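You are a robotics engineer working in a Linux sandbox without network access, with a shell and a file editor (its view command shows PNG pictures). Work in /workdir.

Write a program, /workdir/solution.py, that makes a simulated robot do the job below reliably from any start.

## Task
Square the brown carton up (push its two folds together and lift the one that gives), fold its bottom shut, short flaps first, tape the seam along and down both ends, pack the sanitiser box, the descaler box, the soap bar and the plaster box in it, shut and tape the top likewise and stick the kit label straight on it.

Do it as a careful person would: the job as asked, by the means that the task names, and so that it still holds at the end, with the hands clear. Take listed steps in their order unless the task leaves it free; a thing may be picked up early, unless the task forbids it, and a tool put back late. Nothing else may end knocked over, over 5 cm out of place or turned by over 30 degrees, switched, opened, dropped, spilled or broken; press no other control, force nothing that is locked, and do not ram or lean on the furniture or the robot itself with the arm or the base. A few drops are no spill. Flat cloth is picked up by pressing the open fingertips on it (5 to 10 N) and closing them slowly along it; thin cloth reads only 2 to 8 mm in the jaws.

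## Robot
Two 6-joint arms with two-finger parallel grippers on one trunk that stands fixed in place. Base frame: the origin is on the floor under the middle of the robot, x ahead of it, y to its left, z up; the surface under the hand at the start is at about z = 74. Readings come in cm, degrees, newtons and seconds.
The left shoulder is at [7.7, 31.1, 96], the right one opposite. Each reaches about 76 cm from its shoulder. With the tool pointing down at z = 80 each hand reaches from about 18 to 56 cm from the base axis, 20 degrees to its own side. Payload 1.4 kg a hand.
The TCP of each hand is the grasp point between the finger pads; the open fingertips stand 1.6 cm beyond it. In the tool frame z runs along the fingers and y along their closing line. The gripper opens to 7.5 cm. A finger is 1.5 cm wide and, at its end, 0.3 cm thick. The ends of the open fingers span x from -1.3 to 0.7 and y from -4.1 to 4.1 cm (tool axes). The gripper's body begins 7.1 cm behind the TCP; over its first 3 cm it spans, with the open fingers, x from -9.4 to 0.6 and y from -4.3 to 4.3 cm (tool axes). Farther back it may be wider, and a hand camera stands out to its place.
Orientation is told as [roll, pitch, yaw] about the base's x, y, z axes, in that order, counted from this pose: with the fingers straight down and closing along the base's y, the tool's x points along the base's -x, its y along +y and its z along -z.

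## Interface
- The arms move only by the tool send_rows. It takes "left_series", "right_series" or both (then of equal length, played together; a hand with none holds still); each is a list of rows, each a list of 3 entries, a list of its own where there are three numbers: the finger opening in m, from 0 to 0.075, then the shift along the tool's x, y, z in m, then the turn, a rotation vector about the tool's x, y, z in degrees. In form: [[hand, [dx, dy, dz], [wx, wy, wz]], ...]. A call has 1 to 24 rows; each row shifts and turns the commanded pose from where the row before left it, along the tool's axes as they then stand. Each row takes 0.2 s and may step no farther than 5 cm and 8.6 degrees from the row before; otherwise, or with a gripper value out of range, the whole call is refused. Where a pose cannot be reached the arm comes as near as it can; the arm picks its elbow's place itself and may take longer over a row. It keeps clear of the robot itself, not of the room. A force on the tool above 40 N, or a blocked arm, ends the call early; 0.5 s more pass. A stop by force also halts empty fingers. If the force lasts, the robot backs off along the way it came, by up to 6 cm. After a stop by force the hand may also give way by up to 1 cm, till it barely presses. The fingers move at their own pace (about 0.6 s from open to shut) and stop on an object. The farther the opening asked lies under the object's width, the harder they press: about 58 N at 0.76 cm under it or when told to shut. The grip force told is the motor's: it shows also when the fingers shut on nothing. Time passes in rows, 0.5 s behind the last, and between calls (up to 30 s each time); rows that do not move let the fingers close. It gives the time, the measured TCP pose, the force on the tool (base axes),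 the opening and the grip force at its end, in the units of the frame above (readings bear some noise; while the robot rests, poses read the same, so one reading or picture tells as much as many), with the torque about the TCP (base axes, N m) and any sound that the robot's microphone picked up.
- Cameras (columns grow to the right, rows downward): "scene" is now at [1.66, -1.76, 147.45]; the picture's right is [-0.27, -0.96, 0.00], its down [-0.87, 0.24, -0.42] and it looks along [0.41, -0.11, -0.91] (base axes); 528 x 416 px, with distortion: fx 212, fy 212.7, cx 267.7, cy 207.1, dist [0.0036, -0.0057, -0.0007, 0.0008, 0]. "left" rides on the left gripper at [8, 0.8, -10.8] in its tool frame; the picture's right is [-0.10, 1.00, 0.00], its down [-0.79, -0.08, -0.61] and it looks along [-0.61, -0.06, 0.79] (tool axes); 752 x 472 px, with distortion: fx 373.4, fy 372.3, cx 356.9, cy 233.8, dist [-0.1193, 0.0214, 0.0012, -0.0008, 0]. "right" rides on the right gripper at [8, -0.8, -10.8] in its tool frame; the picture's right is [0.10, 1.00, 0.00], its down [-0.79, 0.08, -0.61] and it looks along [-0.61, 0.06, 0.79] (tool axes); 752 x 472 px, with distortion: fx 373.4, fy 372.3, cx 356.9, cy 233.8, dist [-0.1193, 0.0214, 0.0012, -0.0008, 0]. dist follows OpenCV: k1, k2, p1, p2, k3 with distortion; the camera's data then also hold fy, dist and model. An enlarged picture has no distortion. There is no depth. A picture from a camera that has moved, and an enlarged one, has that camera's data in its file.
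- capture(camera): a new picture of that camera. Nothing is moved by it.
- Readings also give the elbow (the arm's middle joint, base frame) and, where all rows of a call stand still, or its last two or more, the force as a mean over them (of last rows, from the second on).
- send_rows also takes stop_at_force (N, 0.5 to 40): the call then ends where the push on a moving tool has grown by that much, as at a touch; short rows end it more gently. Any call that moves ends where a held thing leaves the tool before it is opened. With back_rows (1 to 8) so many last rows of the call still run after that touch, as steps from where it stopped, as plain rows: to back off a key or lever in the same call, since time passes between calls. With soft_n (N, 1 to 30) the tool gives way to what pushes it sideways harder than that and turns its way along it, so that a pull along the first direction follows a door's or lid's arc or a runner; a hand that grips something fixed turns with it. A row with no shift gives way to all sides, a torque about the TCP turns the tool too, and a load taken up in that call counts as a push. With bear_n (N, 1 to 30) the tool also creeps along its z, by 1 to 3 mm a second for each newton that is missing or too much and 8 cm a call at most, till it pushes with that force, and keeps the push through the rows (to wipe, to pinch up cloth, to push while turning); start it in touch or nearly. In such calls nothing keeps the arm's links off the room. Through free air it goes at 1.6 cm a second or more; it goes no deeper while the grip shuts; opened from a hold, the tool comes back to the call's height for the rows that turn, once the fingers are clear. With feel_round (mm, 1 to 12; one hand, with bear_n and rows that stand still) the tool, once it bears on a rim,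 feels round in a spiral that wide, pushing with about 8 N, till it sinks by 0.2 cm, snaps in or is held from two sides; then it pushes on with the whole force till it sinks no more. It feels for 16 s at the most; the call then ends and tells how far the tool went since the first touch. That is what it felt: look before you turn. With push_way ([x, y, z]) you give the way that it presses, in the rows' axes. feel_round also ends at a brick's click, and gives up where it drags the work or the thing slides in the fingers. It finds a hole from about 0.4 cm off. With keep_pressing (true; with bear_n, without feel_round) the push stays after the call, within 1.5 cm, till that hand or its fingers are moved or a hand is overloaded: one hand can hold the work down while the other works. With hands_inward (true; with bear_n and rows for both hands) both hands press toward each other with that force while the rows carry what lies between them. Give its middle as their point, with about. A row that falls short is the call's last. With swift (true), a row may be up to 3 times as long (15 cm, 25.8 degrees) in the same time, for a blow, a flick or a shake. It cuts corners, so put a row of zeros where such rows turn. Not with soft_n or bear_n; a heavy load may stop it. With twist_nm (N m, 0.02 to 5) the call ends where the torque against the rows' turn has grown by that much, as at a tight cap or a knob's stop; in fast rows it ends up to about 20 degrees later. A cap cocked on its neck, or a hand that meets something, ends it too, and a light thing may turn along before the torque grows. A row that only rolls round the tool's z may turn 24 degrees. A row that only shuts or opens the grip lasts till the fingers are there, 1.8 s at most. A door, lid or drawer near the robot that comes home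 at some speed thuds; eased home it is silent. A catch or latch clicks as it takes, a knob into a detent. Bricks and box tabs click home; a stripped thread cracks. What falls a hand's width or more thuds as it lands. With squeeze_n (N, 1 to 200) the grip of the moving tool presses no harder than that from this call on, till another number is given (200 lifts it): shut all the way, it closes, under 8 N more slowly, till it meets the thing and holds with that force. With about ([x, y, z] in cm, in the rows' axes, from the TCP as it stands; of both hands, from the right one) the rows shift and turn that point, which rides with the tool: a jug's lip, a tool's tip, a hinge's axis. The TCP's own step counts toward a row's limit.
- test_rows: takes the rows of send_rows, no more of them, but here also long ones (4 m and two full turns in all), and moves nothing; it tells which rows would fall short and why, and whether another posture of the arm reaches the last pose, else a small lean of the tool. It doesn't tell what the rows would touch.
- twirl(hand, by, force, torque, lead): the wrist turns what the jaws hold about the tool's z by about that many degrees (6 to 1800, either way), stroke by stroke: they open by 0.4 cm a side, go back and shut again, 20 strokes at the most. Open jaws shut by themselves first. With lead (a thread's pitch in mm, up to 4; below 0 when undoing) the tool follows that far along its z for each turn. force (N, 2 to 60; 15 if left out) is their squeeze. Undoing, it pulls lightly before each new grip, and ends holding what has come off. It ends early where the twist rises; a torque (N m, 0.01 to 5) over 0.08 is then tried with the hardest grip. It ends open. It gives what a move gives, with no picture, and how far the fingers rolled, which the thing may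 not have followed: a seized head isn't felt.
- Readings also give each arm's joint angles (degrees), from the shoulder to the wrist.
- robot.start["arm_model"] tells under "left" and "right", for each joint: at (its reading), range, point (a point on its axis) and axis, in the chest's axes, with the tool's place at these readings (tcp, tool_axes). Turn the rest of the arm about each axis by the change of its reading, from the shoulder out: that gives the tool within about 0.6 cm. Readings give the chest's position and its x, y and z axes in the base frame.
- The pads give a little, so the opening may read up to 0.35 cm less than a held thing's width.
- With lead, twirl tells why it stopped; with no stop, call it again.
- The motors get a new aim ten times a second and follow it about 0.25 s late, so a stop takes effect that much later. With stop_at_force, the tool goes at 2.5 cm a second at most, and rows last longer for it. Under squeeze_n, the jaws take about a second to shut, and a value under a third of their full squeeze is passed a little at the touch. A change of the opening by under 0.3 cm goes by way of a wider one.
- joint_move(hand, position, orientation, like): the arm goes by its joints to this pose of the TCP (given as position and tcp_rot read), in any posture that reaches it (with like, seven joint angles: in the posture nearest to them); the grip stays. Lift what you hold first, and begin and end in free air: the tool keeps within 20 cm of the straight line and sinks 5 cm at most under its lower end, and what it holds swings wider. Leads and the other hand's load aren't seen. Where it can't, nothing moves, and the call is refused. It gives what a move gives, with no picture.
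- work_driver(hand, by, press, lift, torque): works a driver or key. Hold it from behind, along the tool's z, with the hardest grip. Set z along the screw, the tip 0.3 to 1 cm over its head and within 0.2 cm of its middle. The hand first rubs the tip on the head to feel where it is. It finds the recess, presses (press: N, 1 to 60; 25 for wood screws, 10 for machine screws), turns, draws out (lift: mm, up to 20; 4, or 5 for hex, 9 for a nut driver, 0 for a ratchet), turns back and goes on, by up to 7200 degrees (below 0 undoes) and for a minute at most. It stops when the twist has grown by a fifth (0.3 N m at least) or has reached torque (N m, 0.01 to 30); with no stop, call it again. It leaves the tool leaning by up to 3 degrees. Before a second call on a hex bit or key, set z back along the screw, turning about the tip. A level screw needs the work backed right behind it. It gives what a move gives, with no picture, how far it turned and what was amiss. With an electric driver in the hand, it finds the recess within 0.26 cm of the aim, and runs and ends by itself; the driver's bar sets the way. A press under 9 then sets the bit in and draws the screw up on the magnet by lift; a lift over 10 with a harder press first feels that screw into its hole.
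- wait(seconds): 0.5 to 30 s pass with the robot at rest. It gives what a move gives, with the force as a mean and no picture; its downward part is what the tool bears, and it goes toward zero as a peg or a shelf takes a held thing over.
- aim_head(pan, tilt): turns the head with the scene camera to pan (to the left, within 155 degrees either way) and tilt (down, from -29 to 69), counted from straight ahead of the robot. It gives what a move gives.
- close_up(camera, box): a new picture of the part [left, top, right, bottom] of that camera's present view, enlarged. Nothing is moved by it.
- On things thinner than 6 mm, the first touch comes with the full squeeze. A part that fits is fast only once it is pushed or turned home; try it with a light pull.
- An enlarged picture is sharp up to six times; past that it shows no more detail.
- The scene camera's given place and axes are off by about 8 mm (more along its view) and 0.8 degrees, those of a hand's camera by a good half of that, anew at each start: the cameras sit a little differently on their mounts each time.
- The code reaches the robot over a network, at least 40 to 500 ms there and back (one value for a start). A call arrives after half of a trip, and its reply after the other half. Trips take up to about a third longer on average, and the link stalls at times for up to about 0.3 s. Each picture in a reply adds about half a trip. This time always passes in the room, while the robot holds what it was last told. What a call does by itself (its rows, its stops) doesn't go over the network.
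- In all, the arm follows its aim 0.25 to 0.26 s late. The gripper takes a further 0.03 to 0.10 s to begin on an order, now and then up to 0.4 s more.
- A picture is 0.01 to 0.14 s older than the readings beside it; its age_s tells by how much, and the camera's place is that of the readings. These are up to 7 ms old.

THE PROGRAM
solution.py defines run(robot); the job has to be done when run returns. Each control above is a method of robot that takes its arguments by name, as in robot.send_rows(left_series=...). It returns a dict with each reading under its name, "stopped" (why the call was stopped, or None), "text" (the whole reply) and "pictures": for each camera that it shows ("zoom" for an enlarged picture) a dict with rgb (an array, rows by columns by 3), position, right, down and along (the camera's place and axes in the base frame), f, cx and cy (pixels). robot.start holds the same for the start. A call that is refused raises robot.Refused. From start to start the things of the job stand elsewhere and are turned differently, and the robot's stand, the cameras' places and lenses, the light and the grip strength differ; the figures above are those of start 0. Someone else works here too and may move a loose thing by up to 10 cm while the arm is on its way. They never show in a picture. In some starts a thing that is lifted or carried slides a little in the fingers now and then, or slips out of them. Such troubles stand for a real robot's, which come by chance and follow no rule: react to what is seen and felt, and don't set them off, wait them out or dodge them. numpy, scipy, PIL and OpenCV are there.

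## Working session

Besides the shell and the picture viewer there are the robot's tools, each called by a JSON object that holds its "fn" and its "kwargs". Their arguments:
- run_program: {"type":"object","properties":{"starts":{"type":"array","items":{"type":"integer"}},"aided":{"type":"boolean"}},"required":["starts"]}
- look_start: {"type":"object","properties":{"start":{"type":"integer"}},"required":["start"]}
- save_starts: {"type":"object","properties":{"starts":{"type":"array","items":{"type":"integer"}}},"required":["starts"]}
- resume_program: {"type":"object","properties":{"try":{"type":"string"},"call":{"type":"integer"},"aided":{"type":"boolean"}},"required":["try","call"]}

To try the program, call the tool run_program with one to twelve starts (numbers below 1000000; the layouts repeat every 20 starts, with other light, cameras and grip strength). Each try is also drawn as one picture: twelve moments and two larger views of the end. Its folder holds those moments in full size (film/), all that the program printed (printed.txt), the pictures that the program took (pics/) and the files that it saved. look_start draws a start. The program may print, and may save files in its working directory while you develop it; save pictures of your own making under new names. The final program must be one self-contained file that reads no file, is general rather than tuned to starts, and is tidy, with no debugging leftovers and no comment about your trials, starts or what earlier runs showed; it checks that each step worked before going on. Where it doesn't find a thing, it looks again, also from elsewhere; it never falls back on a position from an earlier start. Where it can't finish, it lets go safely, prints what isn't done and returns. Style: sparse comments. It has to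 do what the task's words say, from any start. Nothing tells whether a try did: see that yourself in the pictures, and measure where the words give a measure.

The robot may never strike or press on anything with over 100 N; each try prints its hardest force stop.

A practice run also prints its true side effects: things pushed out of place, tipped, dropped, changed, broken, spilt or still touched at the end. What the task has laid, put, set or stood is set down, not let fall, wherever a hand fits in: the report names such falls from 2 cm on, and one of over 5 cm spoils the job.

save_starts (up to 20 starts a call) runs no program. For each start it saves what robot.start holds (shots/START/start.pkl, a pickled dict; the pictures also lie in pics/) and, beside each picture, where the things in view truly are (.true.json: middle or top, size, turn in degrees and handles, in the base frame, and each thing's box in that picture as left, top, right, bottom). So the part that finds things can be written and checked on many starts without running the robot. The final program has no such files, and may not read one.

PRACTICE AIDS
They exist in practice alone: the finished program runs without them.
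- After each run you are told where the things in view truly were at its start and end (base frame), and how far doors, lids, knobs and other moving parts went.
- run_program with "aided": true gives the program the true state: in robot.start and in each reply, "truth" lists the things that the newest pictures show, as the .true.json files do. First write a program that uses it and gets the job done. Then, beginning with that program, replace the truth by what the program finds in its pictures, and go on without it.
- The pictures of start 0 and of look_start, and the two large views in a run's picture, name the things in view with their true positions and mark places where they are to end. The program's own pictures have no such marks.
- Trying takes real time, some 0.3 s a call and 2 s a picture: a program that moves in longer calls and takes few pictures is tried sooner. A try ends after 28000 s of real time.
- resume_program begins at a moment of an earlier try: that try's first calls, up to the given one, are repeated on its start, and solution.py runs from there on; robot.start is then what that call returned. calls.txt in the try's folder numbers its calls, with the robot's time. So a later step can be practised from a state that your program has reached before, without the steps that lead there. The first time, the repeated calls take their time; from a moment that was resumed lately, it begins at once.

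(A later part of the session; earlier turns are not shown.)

```bash
cd /workdir; cat src/h_flaps.py
```

```text
# ---------------------------------------------------------------- flaps

class Flap:
    """A flap at the carton's upper end, about one point of its hinge."""

    def __init__(self, carton, side, shift=0.0):
        across, sign = Rz(carton.corner) @ carton.u, 1 if side in (PORT, FAR) else -1
        self.along, offset, drop = (carton.u, SHORT * across, 0) if side % 2 else (across, LONG * carton.u, 0.35)
        self.inward = sign * Rz(-90 if side % 2 else 90) @ self.along
        self.hinge = carton(0, 0, carton.rim - drop) + shift * self.along + sign * offset

    def out(self, angle):
        return self.inward * sin(angle) + Z * cos(angle)

    def normal(self, angle):
        return self.out(angle + 90)

    def point(self, angle, r, gap=0.0):
        return self.hinge + r * self.out(angle) - gap * self.normal(angle)

    def polar(self, fingertip):
        """The flap's angle under a fingertip, and how far from the hinge and along it that lies."""
        inward, up, along = np.array([self.inward, Z, self.along]) @ (fingertip - self.hinge)
        r = np.hypot(inward, up)
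        return np.degrees(np.arctan2(inward, up) + np.arcsin(0.5 / max(1, r))), r, along

    def pinch(self, slant, angle, back=0.0, force=ZERO, grip=None, facing=1):
        R = frame(self.along * sin(slant) - self.out(angle) * cos(slant), -facing * self.along)
        p = self.point(angle, 4.6 + back / 3) - back * R[:, 2]
        return Way(p, R, force, np.cross(self.hinge - p, force), grip)

    def approach(self, axes, angle):
        return [tip(self.point(angle, r, 3), axes(angle), grip=0) for r in (9, 5.3)]

    def stroke(self, axes, start, end):
        return self.approach(axes, start) + [tip(self.point(a, 5.3), axes(a)) for a in np.linspace(start, end, 5)]

    def retreat(self, axes):
        path = (90, 5.3, 0.5), (75, 5.3, 1.5), (45, 5.3, 3.5), (20, 8, 3)
        return [tip(self.point(*at), axes(at[0])) for at in path]


def leaning(along, azimuth, first, last=None):
    """Tool axes for each angle of a flap, with the lean going from a first to a last one."""
    return lambda angle: lean(Rz(azimuth) @ along, np.interp(angle, (10, 70), (first, last or first)), -along)


def steady(R):
    return lambda angle: R


def closing(angle):
    """How far from its hinge a flap is pressed."""
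    return np.interp(angle, (90, 130), (5.3, 4.3))


class Folder(Squarer):
    """Folds the flaps of the standing carton, and moves it or turns it over."""

    SLANTS = (0, 0.55), (0.25, 0.5), (0.4, 0.4), (0.2, 0.7), (0.45, 0.6), (0.6, 0.45), (0.8, 0.6), (0.6, 0.9), (0.8, 1.2)

    def true_up(self):
        """Takes both long flaps and pushes the two folds together, far past square: the walls spring back."""
        self.park()
        seeing = {'flaps': [PORT, STARBOARD], 'corners': (40, 55, 70, 85, 100)}
        carton = self.see_carton(**seeing)
        if carton.corner > 85:
            return
        sides, bends, end = {LEFT: PORT, RIGHT: STARBOARD}, {LEFT: -22, RIGHT: -10}, 137

        def way(name, slant, place, corner, effort=0.0, back=0.0, grip=None):
            push = -self.hands[name].arm.side * effort * Rz(corner) @ place.v
            angle = carton.flaps[sides[name]] if place is carton else bends[name]
            pinch = Flap(carton.changed(place, corner), sides[name], 0.5).pinch(slant, angle, back, push, grip)
            return pinch._replace(torque=pinch.torque - SHORT * effort * Z)
        first, last = (carton, carton.corner), (self.spot, 90)
        stations = [(carton.toward(self.spot, t), carton.corner + t * (end - carton.corner), 1.5 + 3.5 * t)
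                    for t in np.linspace(0.2, 1, 5)]
        slants = {name: self.choose(name, options, lambda slant: [
            way(name, slant, *station) for station in ((*first, 0, 7), first, *stations[::2], (*last, 0, 7))],
            ('carton', 'arm')) for name, options in ((LEFT, (50, 60, 40)), (RIGHT, (0, 15, -15, 30)))}

        def both(*stations, **options):
            self.move(**{name: [way(name, slants[name], *station) for station in stations] for name in HANDS}, **options)
        for name in HANDS:
            self.travel(name, way(name, slants[name], *first, 0, 7, 4.5))
        self.confirm_carton()
        both((*first, 0, 3.5), step=2)
        self.settle(*HANDS)
        both(first, step=1.5)
        self.settle(*HANDS)
        self.grip_card(*HANDS)
        both(*stations, step=1, hold=1)
        for effort in 6.5, 8, 9.5:
            lags = [hand.goal.p - hand.p for hand in (self.left, self.right)]
            if (lags[0] - lags[1]) @ Rz(end) @ self.spot.v < 1.2:
                break
            both((self.spot, end, effort), step=1, hold=1)
        self.call('wait', seconds=5)
        both((self.spot, (end + 90) / 2, 1), last, step=1, hold=1)
        both((*last, 0, 0, 5), hold=3)
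        both((*last, 0, 7), step=2)
        self.keep(carton.changed(self.spot, 90))
        self.park()
        if self.see_carton(**seeing).corner < 83:
            raise Trouble('the carton has not come square')

    def see_standing(self, **options):
        """Sees the carton, and first brings it back if it has left its spot."""
        self.park()
        for _ in range(3):
            carton = self.see_carton(**options)
            if norm(carton.o - self.spot.o) < 3.5 and abs(wrap(carton.yaw - self.spot.yaw)) < 9:
                return carton
            upright = [side for side in (PORT, FAR, STARBOARD) if abs(carton.flaps[side]) < 35]
            if upright:
                self.drag(upright)
            else:
                self.carry()
        raise Trouble('the carton does not stay on its spot')

    def drag(self, sides):
        """Slides the carton onto its spot by one of these flaps."""
        carton = self.carton

        def ways(side, slant, facing):
            flaps = [Flap(carton.changed(carton.toward(self.spot, t)), side) for t in (0, 0, 0.25, 0.5, 0.75, 1, 1)]
            return [flap.pinch(slant, carton.flaps[side], back, grip=grip, facing=facing)
                    for flap, back, grip in zip(flaps, (7, 0, 0, 0, 0, 0, 7), (4, 4, 0, 0, 0, 0, 4))]
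        name, *grasp = max(itertools.product(HANDS, sides, (0, 20, -20, 40, -40, 55), (1, -1)),
                           key=lambda option: self.ease(option[0], ways(*option[1:]), ('carton', 'arm')))
        before, first, *carried, after = ways(*grasp)
        self.travel(name, before)
        self.confirm_carton()
        self.go(name, first, step=2)
        self.settle(name)
        self.grip_card(name)
        self.go(name, [raised(way, 0.4) for way in carried], step=1.2, hold=2)
        self.set_grip(name, 4)
        self.go(name, after, step=2)
        self.keep(carton.changed(self.spot))
        self.park(name)

    def carry(self, turn=0):
        """Takes the carton between two fingertips, near its top end, and sets it on its spot. Lifted, it turns
        upright with their spin and by its own weight."""
        carton, spot = self.carton, self.spot
        centre = carton.middle + 3.1 * carton.axes[:, 2] * (-1 if carton.stance == INVERTED else 1)
        start, height = Place(centre, carton.yaw), centre[2] - TABLE
        high, low = (17, 8) if turn else (height + 0.4, height)
        path = [(start, high, t) for t in np.linspace(0, 1, 1 + abs(turn) // 45)]
        path += [(start.toward(spot, t), high, 1) for t in (0.5, 1)]
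        first, last = (start, height, 0), (spot, low, 1)
        steer = {name: ZERO for name in HANDS}

        def way(name, posture, place, z, t, force=5.0, gap=0.0):
            (ahead, down), middle, share = posture
            arm, roll = self.hands[name].arm, middle + 1.09 * share * turn * (t - 0.5)
            point, inward = place(0, -arm.side * (7.35 + gap), z), arm.side * place.v
            R = frame(inward + ahead * place.u - down * Z, -X)
            for _ in range(4):
                R = R @ Rz(arm.side * (roll - arm.solve(point - 1.4 * R[:, 2], R)[0][5]))
            return tip(point, R, force * inward + (force > 0) * steer[name], 0)

        def cost(posture):
            return 12 * max(0.1 * norm(posture[0]), norm(posture[0]) - 0.68) + 10 * (1 - posture[2])
        options = [(slant, middle, share) for slant in self.SLANTS for middle in (0, -18, -30, 45, -90, 90)
                   for share in (1, 0.9, 0.8) if abs(middle) + 0.545 * share * abs(turn) < 112]
        postures = {name: prefer(options, cost, lambda posture: self.ease(name, [
            way(name, posture, *station, 0, gap) for station in (first, *path, last)
            for gap in (0, 3)[:1 + (station in (first, last))]], ('carton', 'arm'))) for name in HANDS}

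        def both(*stations, **options):
            self.move(**{name: [way(name, postures[name], *station) for station in stations] for name in HANDS}, **options)

        def level():
            """Two soft arms that press on each other slide apart unless each is pushed back in line."""
            for name, hand in self.hands.items():
                lag = hand.goal.p - hand.p
                steer[name] = np.clip(0.7 * steer[name] + 0.9 * (lag - (lag @ carton.v) * carton.v), -3.5, 3.5)
        for name in HANDS:
            self.travel(name, way(name, postures[name], start, height + 4, 0, 0, 5))
        self.confirm_carton()
        both((*first, 0, 2.5), step=2)
        self.settle(*HANDS)
        both((*first, 0), step=1)
        both(first, step=0.7, hold=2)
        self.rescue = lambda: self.move(step=1, **{
            name: Way(vec(*hand.p[:2], min(hand.p[2], TABLE + 10.5)), force=hand.goal.force)
            for name, hand in self.hands.items()})
        for station in ((start, (height + high) / 2, 0), path[0], *path, (spot, (high + low) / 2, 1), last):
            both(station, step=2 if turn and station[1] == high else 1)
            level()
        self.rescue = None
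        both((*last, 0), step=1)
        both((*last, 0, 2.5), (spot, low + 5, 1, 0, 5.5), step=1.5)
        self.keep(Carton(UPRIGHT, (*spot.o[:2], spot.yaw, 90, 0, 0, 0, 0)) if turn else carton.changed(spot))
        self.park()

    def turn_over(self):
        turns = {INVERTED: 180, FACING: 90, AVERTED: -90, UPRIGHT: 0}
        self.park()
        for _ in range(3):
            guesses = [Carton(stance, (*self.carton.values[:3], 90, *[90 * (stance == INVERTED)] * 4)) for stance in turns]
            stance = self.see_carton(*guesses, by_tape=True).stance
            if stance == UPRIGHT:
                return
            self.carry(turns[stance])
        raise Trouble('the carton has not turned over')

    @contextlib.contextmanager
    def holding(self, name, side, shift=-1, bent=0):
        """Holds the carton by one flap, and gives the way that does so against a force."""
        angle, down = self.carton.flaps[side], -Z * (5 if self.carton.stance == INVERTED else 7)
        pinch, slants = Flap(self.carton, side, shift).pinch, (60, 50, 40) if side == PORT else (20, 30, 40, 50)
        slant = self.choose(name, slants, lambda slant: [pinch(slant, angle, 7), pinch(slant, bent)], ('carton', 'arm'))
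        self.travel(name, pinch(slant, angle, 7, grip=4))
        self.confirm_carton()
        self.go(name, pinch(slant, angle), step=2)
        self.settle(name)
        self.grip_card(name)
        self.go(name, pinch(slant, bent, force=down), step=1)
        self.refit(self.carton.changed(flaps={side: bent}))
        yield lambda force: pinch(slant, bent, force=force + down)
        self.park(OTHER[name])
        self.go(name, pinch(slant, bent))
        self.set_grip(name, 4)
        self.go(name, pinch(slant, bent, 7), step=2)
        self.park(name)

    def press(self, name, flap, axes, angle, end, force, brace, radius):
        """Bends a flap stage by stage, harder where it lags, while the other hand takes up the push."""
        aside = outward = 0.0
        for _ in range(16):
            goal, way = min(angle + 19, end), min(90, angle + 8)
            point = flap.point(goal, radius(goal) + outward, 0.5) + aside * flap.along
            self.move(step=0.6, **{name: tip(point, axes(goal), force * flap.normal(way)),
                                   OTHER[name]: brace(force * cos(way))})
            now, r, along = flap.polar(self.hands[name].fingertip)
            if r < 2.5:
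                raise Trouble('the finger has slid down a flap')
            if now > end - 5 or 138 < now < angle + 1:
                return
            aside = np.clip(0.7 * aside - 0.6 * along, -2, 2)
            outward = np.clip(0.7 * outward + 0.8 * (radius(now) - r), 0, 1.5) * (now < 85)
            if now < min(angle + 7, end):
                force = min(force + 1.2, 12)
            angle = max(now, angle)
        if angle < end - 20:
            raise Trouble('a flap does not give')

    def fold(self, name, flap, options, start, end, hold, seconds=5):
        axes = prefer(options, lambda axes: 1.5 * options.index(axes),
                      lambda axes: self.ease(name, flap.stroke(axes, start, end), ('carton', 'arm')))
        above, behind = flap.approach(axes, start)
        self.travel(name, above)
        self.go(name, behind, step=2)
        self.settle(name)
        self.go(name, tip(flap.point(start, 5.3, 0.5), axes(start)), step=1)
        self.press(name, flap, axes, start if start < -25 else max(0, start), end, 4.5,
                   lambda push: hold(-push * flap.inward), closing)
        self.call('wait', seconds=seconds)
        self.go(name, flap.retreat(axes), step=1.5)

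    def splay(self):
        """Bends the near flap outward, to make room for the hand in the carton."""
        loose = [NEAR, FAR]
        carton = self.see_standing(flaps=loose)
        if carton.flaps[NEAR] < -55:
            return
        with self.holding(RIGHT, FAR) as hold:
            flap = Flap(self.carton, NEAR, 1)
            flap.inward = -flap.inward
            options = [leaning(-carton.v, azimuth, first, last) for last in (20, 28, 35)
                       for azimuth, first in ((10, 30), (20, 38), (30, 45))]
            self.fold(LEFT, flap, options, -carton.flaps[NEAR], 110, lambda force: hold(force / 2 - 2 * Z))
            self.keep(self.carton.changed(flaps={NEAR: -72}))
        if self.see_carton(flaps=loose).flaps[NEAR] > -55:
            raise Trouble('the near flap has not bent outward')

    def raise_flap(self, flap, start, hold):
        """Brings a splayed flap back up, with the side of the fingers against its edge."""
        def sloping(azimuth, first):
            return lambda angle: thin(Rz(azimuth) @ flap.inward, np.interp(angle, (-60, -15), (first, 36)))

        def edge(axes, angle, gap=0.6, force=0.0, depth=2.2):
            R = axes(angle)
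            return tip(flap.point(angle, FLAP) + depth * R[:, 2] - gap * flap.inward, R, force * flap.inward, 0)
        axes = self.choose(LEFT, [sloping(azimuth, first) for first in (32, 26, 21) for azimuth in (-12, -25)],
                           lambda axes: [edge(axes, start, 3, 0, -3), edge(axes, start, 2.8)] + flap.stroke(axes, -15, 55),
                           ('carton', 'arm'))
        self.travel(LEFT, edge(axes, start, 3, 0, -3))
        self.move(left=edge(axes, start, 2.8), step=2)
        self.settle(LEFT)
        self.move(left=[edge(axes, start + t * (-22 - start), 0.6, 2 * t, 2.4 + 0.4 * t) for t in np.linspace(0, 1, 5)],
                  right=hold(-2 * flap.inward), step=0.7)
        self.press(LEFT, flap, axes, -22, 55, 3.5, lambda push: hold(-push * flap.inward), lambda angle: 4.7)
        self.move(left=[tip(flap.point(*at), axes(0)) for at in ((45, 5.3, 1), (20, 5.5, 2), (10, 8.5, 3))], step=1.5)
        self.refit(self.carton.changed(flaps={NEAR: 10}), [NEAR])

    def shut_near_flap(self):
        """Bends it far down into the carton, so that it springs back to level; from then on it keeps the walls square."""
        loose = [NEAR, PORT, FAR]
        carton = self.see_standing(flaps=loose)
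        if carton.flaps[NEAR] > (65 if self.attempt == 1 else 80):
            return
        with self.holding(RIGHT, FAR) as hold:
            if carton.flaps[NEAR] < -25:
                self.raise_flap(Flap(self.carton, NEAR, 1), carton.flaps[NEAR], hold)
            # The fingers' slanted side must lean clear of the flap's edge.
            angle = self.carton.flaps[NEAR]
            options = [leaning(carton.u, azimuth, max(last, 52 - max(0, angle)), last)
                       for azimuth, last in ((-15, 32), (-15, 36), (-15, 40), (-25, 45))]
            self.fold(LEFT, Flap(self.carton, NEAR), options, angle - 5, 130, hold)
            self.keep(self.carton.changed(flaps={NEAR: 85}))
        if self.see_carton(flaps=loose).flaps[NEAR] < 65:
            raise Trouble('the near flap stands too high')

    def shut_far_flap(self):
        loose = [PORT, FAR]
        carton = self.see_standing(flaps=loose)
        if carton.flaps[FAR] > 83:
            return
        with self.holding(LEFT, PORT, *((2, -30) if carton.stance == INVERTED else (-3, -17))) as hold:
            options = [leaning(carton.u, azimuth, slant, 24) for slant, azimuth in ((30, 0), (38, 8), (45, 12), (52, 15))]
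            self.fold(RIGHT, Flap(self.carton, FAR), options, carton.flaps[FAR] - 10, 150, hold, 8)
            self.keep(self.carton.changed(flaps={FAR: 88}))
        if self.see_carton(flaps=loose).flaps[FAR] < 77:
            raise Trouble('the far flap stands too high')

    def bend_long_flap(self, name):
        """Bends the long flap on this hand's side down, with the other hand against the opposite wall."""
        other, loose = OTHER[name], [PORT, STARBOARD]
        if name == LEFT and self.attempt > 1 and self.see_standing(flaps=loose).flaps[PORT] < 25:
            self.shut_near_flap()
            self.shut_far_flap()
        carton = self.see_standing(flaps=loose)
        u, v, sides = carton.u, carton.v, {LEFT: PORT, RIGHT: STARBOARD}
        flap, opposite = Flap(carton, sides[name], -2), Flap(carton, sides[other], -2)
        start = carton.flaps[sides[name]] - 10
        if start > 28:
            return
        options = {LEFT: [frame(-k * v + j * u - Z, -u) for k, j in ((0.6, 0.7), (0.7, 1), (0.9, 1.3))],
                   RIGHT: [frame(0.6 * v + 0.25 * u - Z, -X)]}

        def wall(R, force=0.0, gap=0.6, z=-1.2):
            return tip(opposite.point(0, z, gap), R, force * opposite.inward, 0)
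        axes = self.choose(name, map(steady, options[name]), lambda axes: flap.stroke(axes, start, 90), ('carton', 'arm'))
        R = self.choose(other, options[other], lambda R: [wall(R, 0, 5, 7), wall(R)], ('carton', 'arm'))
        above, behind = flap.approach(axes, start)
        self.travel(name, above)
        self.travel(other, wall(R, 0, 6, 8))
        self.confirm_carton()
        self.move(step=2, **{name: behind, other: wall(R, 0, 4)})
        self.settle(*HANDS)
        self.move(step=1, **{name: tip(flap.point(start, 5.3, 0.5), axes(0)), other: wall(R)})
        self.press(name, flap, axes, start + 15, 90, 6.5, lambda push: wall(R, push), lambda angle: 5.8)
        self.call('wait', seconds=3)
        self.move(step=1.5, **{name: flap.retreat(axes), other: [wall(R, 0, 4)] * 3 + [wall(R, 0, 6, 7)]})
        self.keep(carton.changed(flaps={sides[name]: 52}))
        self.park()
        if self.see_carton(flaps=loose).flaps[sides[name]] < 38:
            raise Trouble('a long flap has not bent down')
```

```bash
cd /workdir; cat src/b_motion.py src/c_room.py | grep -v '^$'
```

```text
Way = namedtuple('Way', 'p R force torque grip', defaults=(None, ZERO, ZERO, None))
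def tip(point, R, force=ZERO, grip=None):
    """The way that has the fingertips at a point, pressing with a force."""
    reach = 1.4 * R[:, 2]
    return Way(point - reach, R, force, np.cross(reach, force), grip)
def lean(toward, angle, x):
    """Tool axes that point down, the fingertips ahead toward one side by this angle."""
    return frame(unit(toward) * sin(angle) - Z * cos(angle), x)
def raised(way, by):
    return way._replace(p=way.p + by * Z)
class Hand:
    """What one hand was last told: the pose it should have and the command that leads it there."""
    MOST_LEAD = 10.6
    def __init__(self, name, reading):
        self.name = name
        self.arm = self.motors = Arm(name)
        self.grip = float(np.clip(reading[name + '_opening'], 0, 7.5))
        self.most_lead = self.MOST_LEAD
        self.read(reading)
        self.rest()
    def read(self, reading):
        self.told = (vec(*reading[self.name + '_position']),
                     Rotation.from_euler('xyz', reading[self.name + '_tcp_rot'], degrees=True).as_matrix() @ DOWN)
        self.q = self.motors.solve(*self.told)[0] + self.arm.offsets
        self.p, self.R = self.arm.pose(self.q)
        self.force = vec(*reading[self.name + '_force'])
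        self.opening = reading[self.name + '_opening']
    @property
    def fingertip(self):
        return self.p + 1.4 * self.R[:, 2]
    def rest(self):
        self.goal = Way(self.p, self.R, grip=self.grip)
        self.command = self.told
        self.lead = np.zeros(6)
        self.adrift = True
    def swing(self, *ways):
        """Ways that lead through the given ones by even turns of the joints."""
        out, last = [], self.goal
        for way in ways:
            way = self.complete(way, last)
            a, b = (self.arm.solve(w.p, w.R)[0] for w in (last, way))
            count = 1 + int(abs(b - a).max() / 10)
            for k in range(1, count):
                p, R = self.arm.pose(a + (b - a) * k / count)
                out.append(between(last, way, k / count)._replace(p=p, R=R))
            out.append(way)
            last = way
        return out
    def complete(self, way, before):
        return Way(np.asarray(way.p, float), before.R if way.R is None else way.R, np.asarray(way.force, float),
                   np.asarray(way.torque, float), before.grip if way.grip is None else way.grip)
    def aim(self, way, q, lead=0.0):
        """The joints' aims that bring the hand to a way."""
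        give = lead + self.arm.deflection(q, np.r_[way.force, way.torque])
        return q + give * min(1, self.most_lead / (norm(self.arm.pose(q + give)[0] - way.p) + 1e-6))
    def commands(self, ways):
        """Commanded poses for these ways, with the joints' give and friction allowed for."""
        arm, lead, out = self.arm, self.lead, []
        last = arm.solve(self.goal.p, self.goal.R)[0]
        for way in ways:
            q, room = arm.solve(way.p, way.R)
            if room < (-2 if way is ways[-1] else -20):
                raise Trouble(f'the {self.name} hand cannot reach {way.p.round()}')
            friction = arm.friction(q)
            lead = np.clip(lead + 3 * (q - last), np.minimum(lead, -friction), np.maximum(lead, friction))
            aim = np.clip(self.aim(way, q, lead) - arm.offsets, arm.LOW + 0.5, arm.HIGH - 0.5)
            aim[2] = max(aim[2], arm.BEND + 8)
            out.append((way, self.motors.pose(aim), lead))
            last = q
        return out
def between(a, b, t):
    return Way(a.p + t * (b.p - a.p), a.R @ rot(t * rotvec(a.R.T @ b.R)), a.force + t * (b.force - a.force),
               a.torque + t * (b.torque - a.torque), b.grip)
class Body:
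    """The robot with both hands."""
    def __init__(self, robot):
        self.robot = robot
        self.hands = {name: Hand(name, robot.start) for name in HANDS}
        self.left, self.right = self.hands[LEFT], self.hands[RIGHT]
        self.reply = robot.start
        self.sounds = ''
    def call(self, control, **arguments):
        try:
            self.reply = getattr(self.robot, control)(**arguments)
        except self.robot.Refused as refusal:
            raise Trouble(f'{control} was refused: {refusal}') from None
        self.sounds += ''.join(line for line in self.reply['text'].splitlines() if line.startswith('heard'))
        for hand in self.hands.values():
            if hand.name + '_position' in self.reply:
                hand.read(self.reply)
        return self.reply
    def move(self, step=3.0, hold=0, **tracks):
        """Leads the hands named through their ways, in step with each other."""
        options = {key: tracks.pop(key) for key in list(tracks) if key not in HANDS}
        tracks = {name: [ways] if isinstance(ways, Way) else list(ways) for name, ways in tracks.items()}
        dense = {name: [] for name in tracks}
        last = {name: self.hands[name].goal for name in tracks}
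        for i in range(max(map(len, tracks.values()))):
            goal = {name: self.hands[name].complete(ways[min(i, len(ways) - 1)], last[name])
                    for name, ways in tracks.items()}
            count = 1 + int(max(max(norm(goal[n].p - last[n].p), norm(rotvec(last[n].R.T @ goal[n].R)) / 2,
                                    norm(goal[n].force - last[n].force) / 2) for n in tracks) / step)
            for name in tracks:
                dense[name] += [between(last[name], goal[name], (k + 1) / count) for k in range(count)]
                self.hands[name].grip = goal[name].grip
            last = goal
        goals = {name: last.get(name, hand.goal) for name, hand in self.hands.items()}
        if self.play({name: self.hands[name].commands(ways + ways[-1:] * hold) for name, ways in dense.items()}, **options):
            return
        stop = self.reply['stopped']
        hand = self.left if LEFT in stop else self.right
        goal = goals[hand.name]
        if 'blocked' not in stop or norm(goal.force) < 7 or norm(goal.p - hand.p) > 2.5 or hand.most_lead < 5:
            raise Trouble(f'a move was stopped: {stop}')
        # A hand that presses too hard counts as blocked, and both hands go slack: press again, more lightly.
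        hand.most_lead *= 0.86
        self.move(step=1.5, **goals)
    def play(self, plans, **options):
        """Sends the commands as rows, and tells whether all of them were played."""
        rows = {name: [] for name in plans}
        pose = {name: self.hands[name].command for name in plans}
        for entries in zip(*plans.values()):
            steps = {name: (entry[1][0] - pose[name][0], rotvec(pose[name][1].T @ entry[1][1]))
                     for name, entry in zip(plans, entries)}
            parts = 1 + int(max(max(norm(shift) / 4.9, norm(turn) / 8.4) for shift, turn in steps.values()))
            for name, (way, _, lead) in zip(plans, entries):
                shift, turn = steps[name][0] / parts, steps[name][1] / parts
                for _ in range(parts):
                    p, R = pose[name]
                    pose[name] = (p + shift, R @ rot(turn))
                    rows[name].append(([way.grip / 100, (R.T @ shift / 100).tolist(), turn.tolist()],
                                       way, pose[name], lead))
        missed = 0.0
        while any(rows.values()):
            reply = self.call('send_rows', **{name + '_series': [entry[0] for entry in entries[:24]]
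                                              for name, entries in rows.items()}, **options)
            # A row that falls short is the last one of its call.
            shorts = re.findall(r'(left|right) hand out of reach.*?row (\d+).*?short by ([\d.]+) cm and ([\d.]+)', reply['text'])
            played = min([24] + [int(row) for _, row, _, _ in shorts])
            for name, entries in rows.items():
                hand = self.hands[name]
                _, hand.goal, hand.command, hand.lead = entries[:played][-1]
                del entries[:played]
            for name, _, shift, turn in shorts:
                self.hands[name].adrift = True
                missed += max(float(shift), float(turn) / 4)
            if reply['stopped']:
                for hand in self.hands.values():
                    hand.rest()
                return False
            if missed > 3.5:
                for name, *_ in shorts:
                    self.hands[name].rest()
                raise Trouble('an arm does not get past the robot itself')
        return True
    def align(self, name):
        """A stop leaves the command only roughly known; a move by the joints, in free air, sets it anew."""
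        hand = self.hands[name]
        if hand.adrift or norm(hand.p - hand.goal.p) > 2:
            p, R = hand.command
            angles = Rotation.from_matrix(R @ DOWN).as_euler('xyz', degrees=True)
            self.call('joint_move', hand=name, position=p.tolist(), orientation=angles.tolist(),
                      like=np.insert(hand.motors.solve(p, R)[0], 2, 0).tolist())
            hand.adrift = False
    def touch(self, name, way, force=6):
        """Goes toward a way until the hand meets something, and tells whether it did."""
        try:
            self.move(step=0.3, stop_at_force=force, **{name: way})
        except Trouble:
            if not self.reply.get('stopped'):
                raise
        return bool(self.reply['stopped'])
    def settle(self, *names, within=0.2, tries=2):
        """In free air: takes out what friction has left between the hands and their goals."""
        for _ in range(tries):
            off = [hand for hand in map(self.hands.get, names) if norm(hand.p - hand.goal.p) > within]
            if not off:
                break
            for hand in off:
                error, friction = hand.arm.solve(hand.goal.p, hand.goal.R)[0] - hand.q, hand.arm.friction(hand.q)
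                pull = hand.lead + error
                enough = np.sign(error) * np.clip(abs(pull), 0.85 * friction, 2.5)
                hand.lead = np.where(abs(error) > np.where(pull * error > 0, 0.1, 0.25) * friction, enough, hand.lead)
            self.move(hold=1, **{hand.name: hand.goal._replace(grip=None) for hand in off})
    def set_grip(self, name, opening, **options):
        self.move(hold=3, **{name: self.hands[name].goal._replace(grip=opening)}, **options)
# ---------------------------------------------------------------- room
TABLE = 74.0
Block = namedtuple('Block', 'centre R half')
class Place:
    """A frame on the table: u ahead along its yaw, v to the left of that."""
    def __init__(self, origin, yaw):
        self.o = vec(origin[0], origin[1], TABLE)
        self.yaw = float(yaw)
        self.R = Rz(yaw)
        self.u, self.v = self.R[:, 0], self.R[:, 1]
    def __call__(self, a, b, z=0.0):
        return self.o + a * self.u + b * self.v + z * Z
    def local(self, p):
        return (np.asarray(p, float) - self.o) @ self.R
    def outline(self, a, b, z=0.5):
        """Points round the rectangle that spans these two ranges."""
        corners = [self(a[i], b[j], z) for i, j in ((0, 0), (0, 1), (1, 1), (1, 0), (0, 0))]
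        return np.vstack([np.linspace(p, q, 9) for p, q in zip(corners, corners[1:])])
    def toward(self, other, t):
        return Place(self.o + t * (other.o - self.o), self.yaw + t * wrap(other.yaw - self.yaw))
    def block(self, a, b, z):
        """The block that spans these three ranges."""
        low, high = np.array([a, b, z], float).T
        return Block(self(*(low + high) / 2), self.R, (high - low) / 2)
def gaps(balls, blocks):
    """How far each block is from the nearest ball (x, y, z, radius)."""
    centres, axes, halves = (np.array(part) for part in zip(*blocks))
    out = abs((balls[None, :, :3] - centres[:, None]) @ axes) - halves[:, None]
    return (np.linalg.norm(np.maximum(out, 0), axis=2) + np.minimum(out.max(axis=2), 0) - balls[:, 3]).min(axis=1)
def prefer(options, cost_of, ease_of, enough=5):
    """The option with the most ease, which counts up to what is enough, for its cost."""
    best = (-np.inf, None)
    for option in sorted(options, key=cost_of):
        if enough - cost_of(option) > best[0]:
            best = max(best, (min(enough, ease_of(option)) - cost_of(option), option), key=lambda pair: pair[0])
    return best[1]
class Mover(Body):
    """The robot among the things that it knows of."""
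    FINGER = np.array([(x, r, z, r) for z, r, back in ((1.1, 0.35, -0.6), (-0.8, 0.45, -2.4), (-2.6, 0.7, -4.2),
                                                       (-4.4, 0.95, -6.2), (-6.2, 1.2, -9.8))
                       for x in np.linspace(0.6 - r, back + r, 2 + int(-back / 3))])
    PALM = np.array([(x, y, -8.2, 1.9) for x in (-8.3, -4.6, -1) for y in (-3, 0, 3)]
                    + [(-4.6, 0, -12.5, 3.3), (1, 0, -12.6, 0.9), (4.5, 0, -12.6, 0.9), (8.2, 0, -12.3, 2)])
    DETOURS = [vec(*lift, 0, 0, 0) for lift in ((0, -12, 0), (0, -25, 5), (-20, -12, 0), (-35, -25, 10), (0, -30, 25))]
    def __init__(self, robot):
        super().__init__(robot)
        self.things = {'table': [Block(vec(60, 0, TABLE - 20), np.eye(3), vec(60, 150, 20))],
                       'stand': [Block(vec(0, 0, 86), np.eye(3), vec(16, 60, 4.5)),
                                 Block(vec(0, 0, 120), np.eye(3), vec(4, 4, 40))]}
        self.loads = {name: np.zeros((0, 4)) for name in HANDS}
    def blocks(self, skip=()):
        return [block for key, blocks in self.things.items() if key not in skip for block in blocks]
    def gap(self, points, skip=()):
        """How near these points come to a thing that is on or by the table."""
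        points = np.reshape(points, (-1, 3))
        return gaps(np.c_[points, np.zeros(len(points))], self.blocks(('table', *skip))).min()
    def balls(self, name, q, grip):
        (_, elbow, bend, wrist, p), R = self.hands[name].arm.chain(q)
        finger = self.FINGER + vec(0, grip / 2, 0, 0)
        hand = np.vstack([finger, finger * vec(1, -1, 1, 1), self.PALM, self.loads[name]])
        hand[:, :3] = p + hand[:, :3] @ R.T
        motor = wrist + 4.5 * np.cross(unit(wrist - bend), Rz(self.hands[name].arm.side * q[0]) @ Y)
        arm = [np.r_[wrist, 4.5], np.r_[motor, 4], np.r_[bend, 5]]
        arm += [np.r_[bend + t * (elbow - bend), 4.2] for t in (0.25, 0.5, 0.75, 1)]
        return np.vstack([hand, arm])
    def clearance(self, name, qs, grip, skip=(), beside=None):
        """The gaps from an arm in these postures to each block and to the other arm, where that stands or will."""
        balls = np.vstack([self.balls(name, q, grip) for q in qs])
        found = gaps(balls, self.blocks(skip))
        if 'arm' in skip:
            return found
        other = self.hands[OTHER[name]]
        way = other.complete(beside or other.goal, other.goal)
        theirs = self.balls(other.name, other.arm.solve(way.p, way.R)[0], way.grip)
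        return np.r_[found, (distance.cdist(balls[:, :3], theirs[:, :3]) - balls[:, 3:] - theirs[:, 3]).min() - 2]
    def apart(self, lefts, rights):
        """The gap between the arms as they are commanded for these ways; below 0 the robot holds them back."""
        a, b = (np.vstack([self.balls(hand.name, hand.aim(way, hand.arm.solve(way.p, way.R)[0]), way.grip or 0)
                           for way in ways]) for hand, ways in ((self.left, lefts), (self.right, rights)))
        return (distance.cdist(a[:, :3], b[:, :3]) - a[:, 3:] - b[:, 3]).min() + 0.5
    def ease(self, name, ways, skip=(), beside=None):
        """How freely a hand can take these ways: its joints' room in degrees, or five for each cm of gap."""
        hand = self.hands[name]
        qs, rooms = zip(*[hand.arm.solve(way.p, way.R) for way in ways])
        if min(rooms) < -5:
            return min(rooms) - 50
        grip = max(way.grip or 0 for way in ways)
        # The robot keeps the commanded pose clear of its stand, and that lies beyond a hand that presses.
        aims = [self.balls(name, hand.aim(way, q), grip) for way, q in zip(ways, qs) if way.force.any()]
        return min(14, *rooms, 5 * self.clearance(name, qs, grip, skip, beside).min(),
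                   *(5 * gaps(balls, self.things['stand']).min() for balls in aims))
    def choose(self, name, options, ways_of, skip=(), beside=None):
        return max(options, key=lambda option: self.ease(name, ways_of(option), skip, beside))
    def route(self, name, way, skip=()):
        """Ways from where the hand is to this one, round whatever is between."""
        hand = self.hands[name]
        arm, way = hand.arm, hand.complete(way, hand.goal)
        first, last = (arm.solve(w.p, w.R)[0] for w in (hand.goal, way))
        grip = max(way.grip, hand.opening)
        wanted = np.minimum(3.5, self.clearance(name, [first, last], grip, skip)) - 0.3
        def detours(q):
            p, R = arm.pose(q)
            lifts = [lifted for lifted, room in (arm.solve(p + by * Z, R) for by in (7, 15)) if room > 1]
            return [[]] + [[via] for via in lifts + [np.clip(q + d, arm.LOW + 4, arm.HIGH - 4) for d in self.DETOURS]]
        paths = [[first, *a, *b, last] for a in detours(first) for b in detours(last)]
        best = (-np.inf, None)
        for path in sorted(paths, key=lambda path: abs(np.diff(path, axis=0))[:, :3].sum()):
            qs = [q for a, b in zip(path, path[1:]) for q in np.linspace(a, b, 2 + int(abs(b - a).max() / 3))]
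            best = max(best, ((self.clearance(name, qs, grip, skip) - wanted).min(), path), key=lambda pair: pair[0])
            if best[0] >= 0:
                break
        return hand.swing(*[Way(*arm.pose(q), way.force, way.torque, way.grip) for q in best[1][1:-1]], way)
    def travel(self, name, way, skip=(), **options):
        self.move(**{name: self.route(name, way, skip)}, **options)
```

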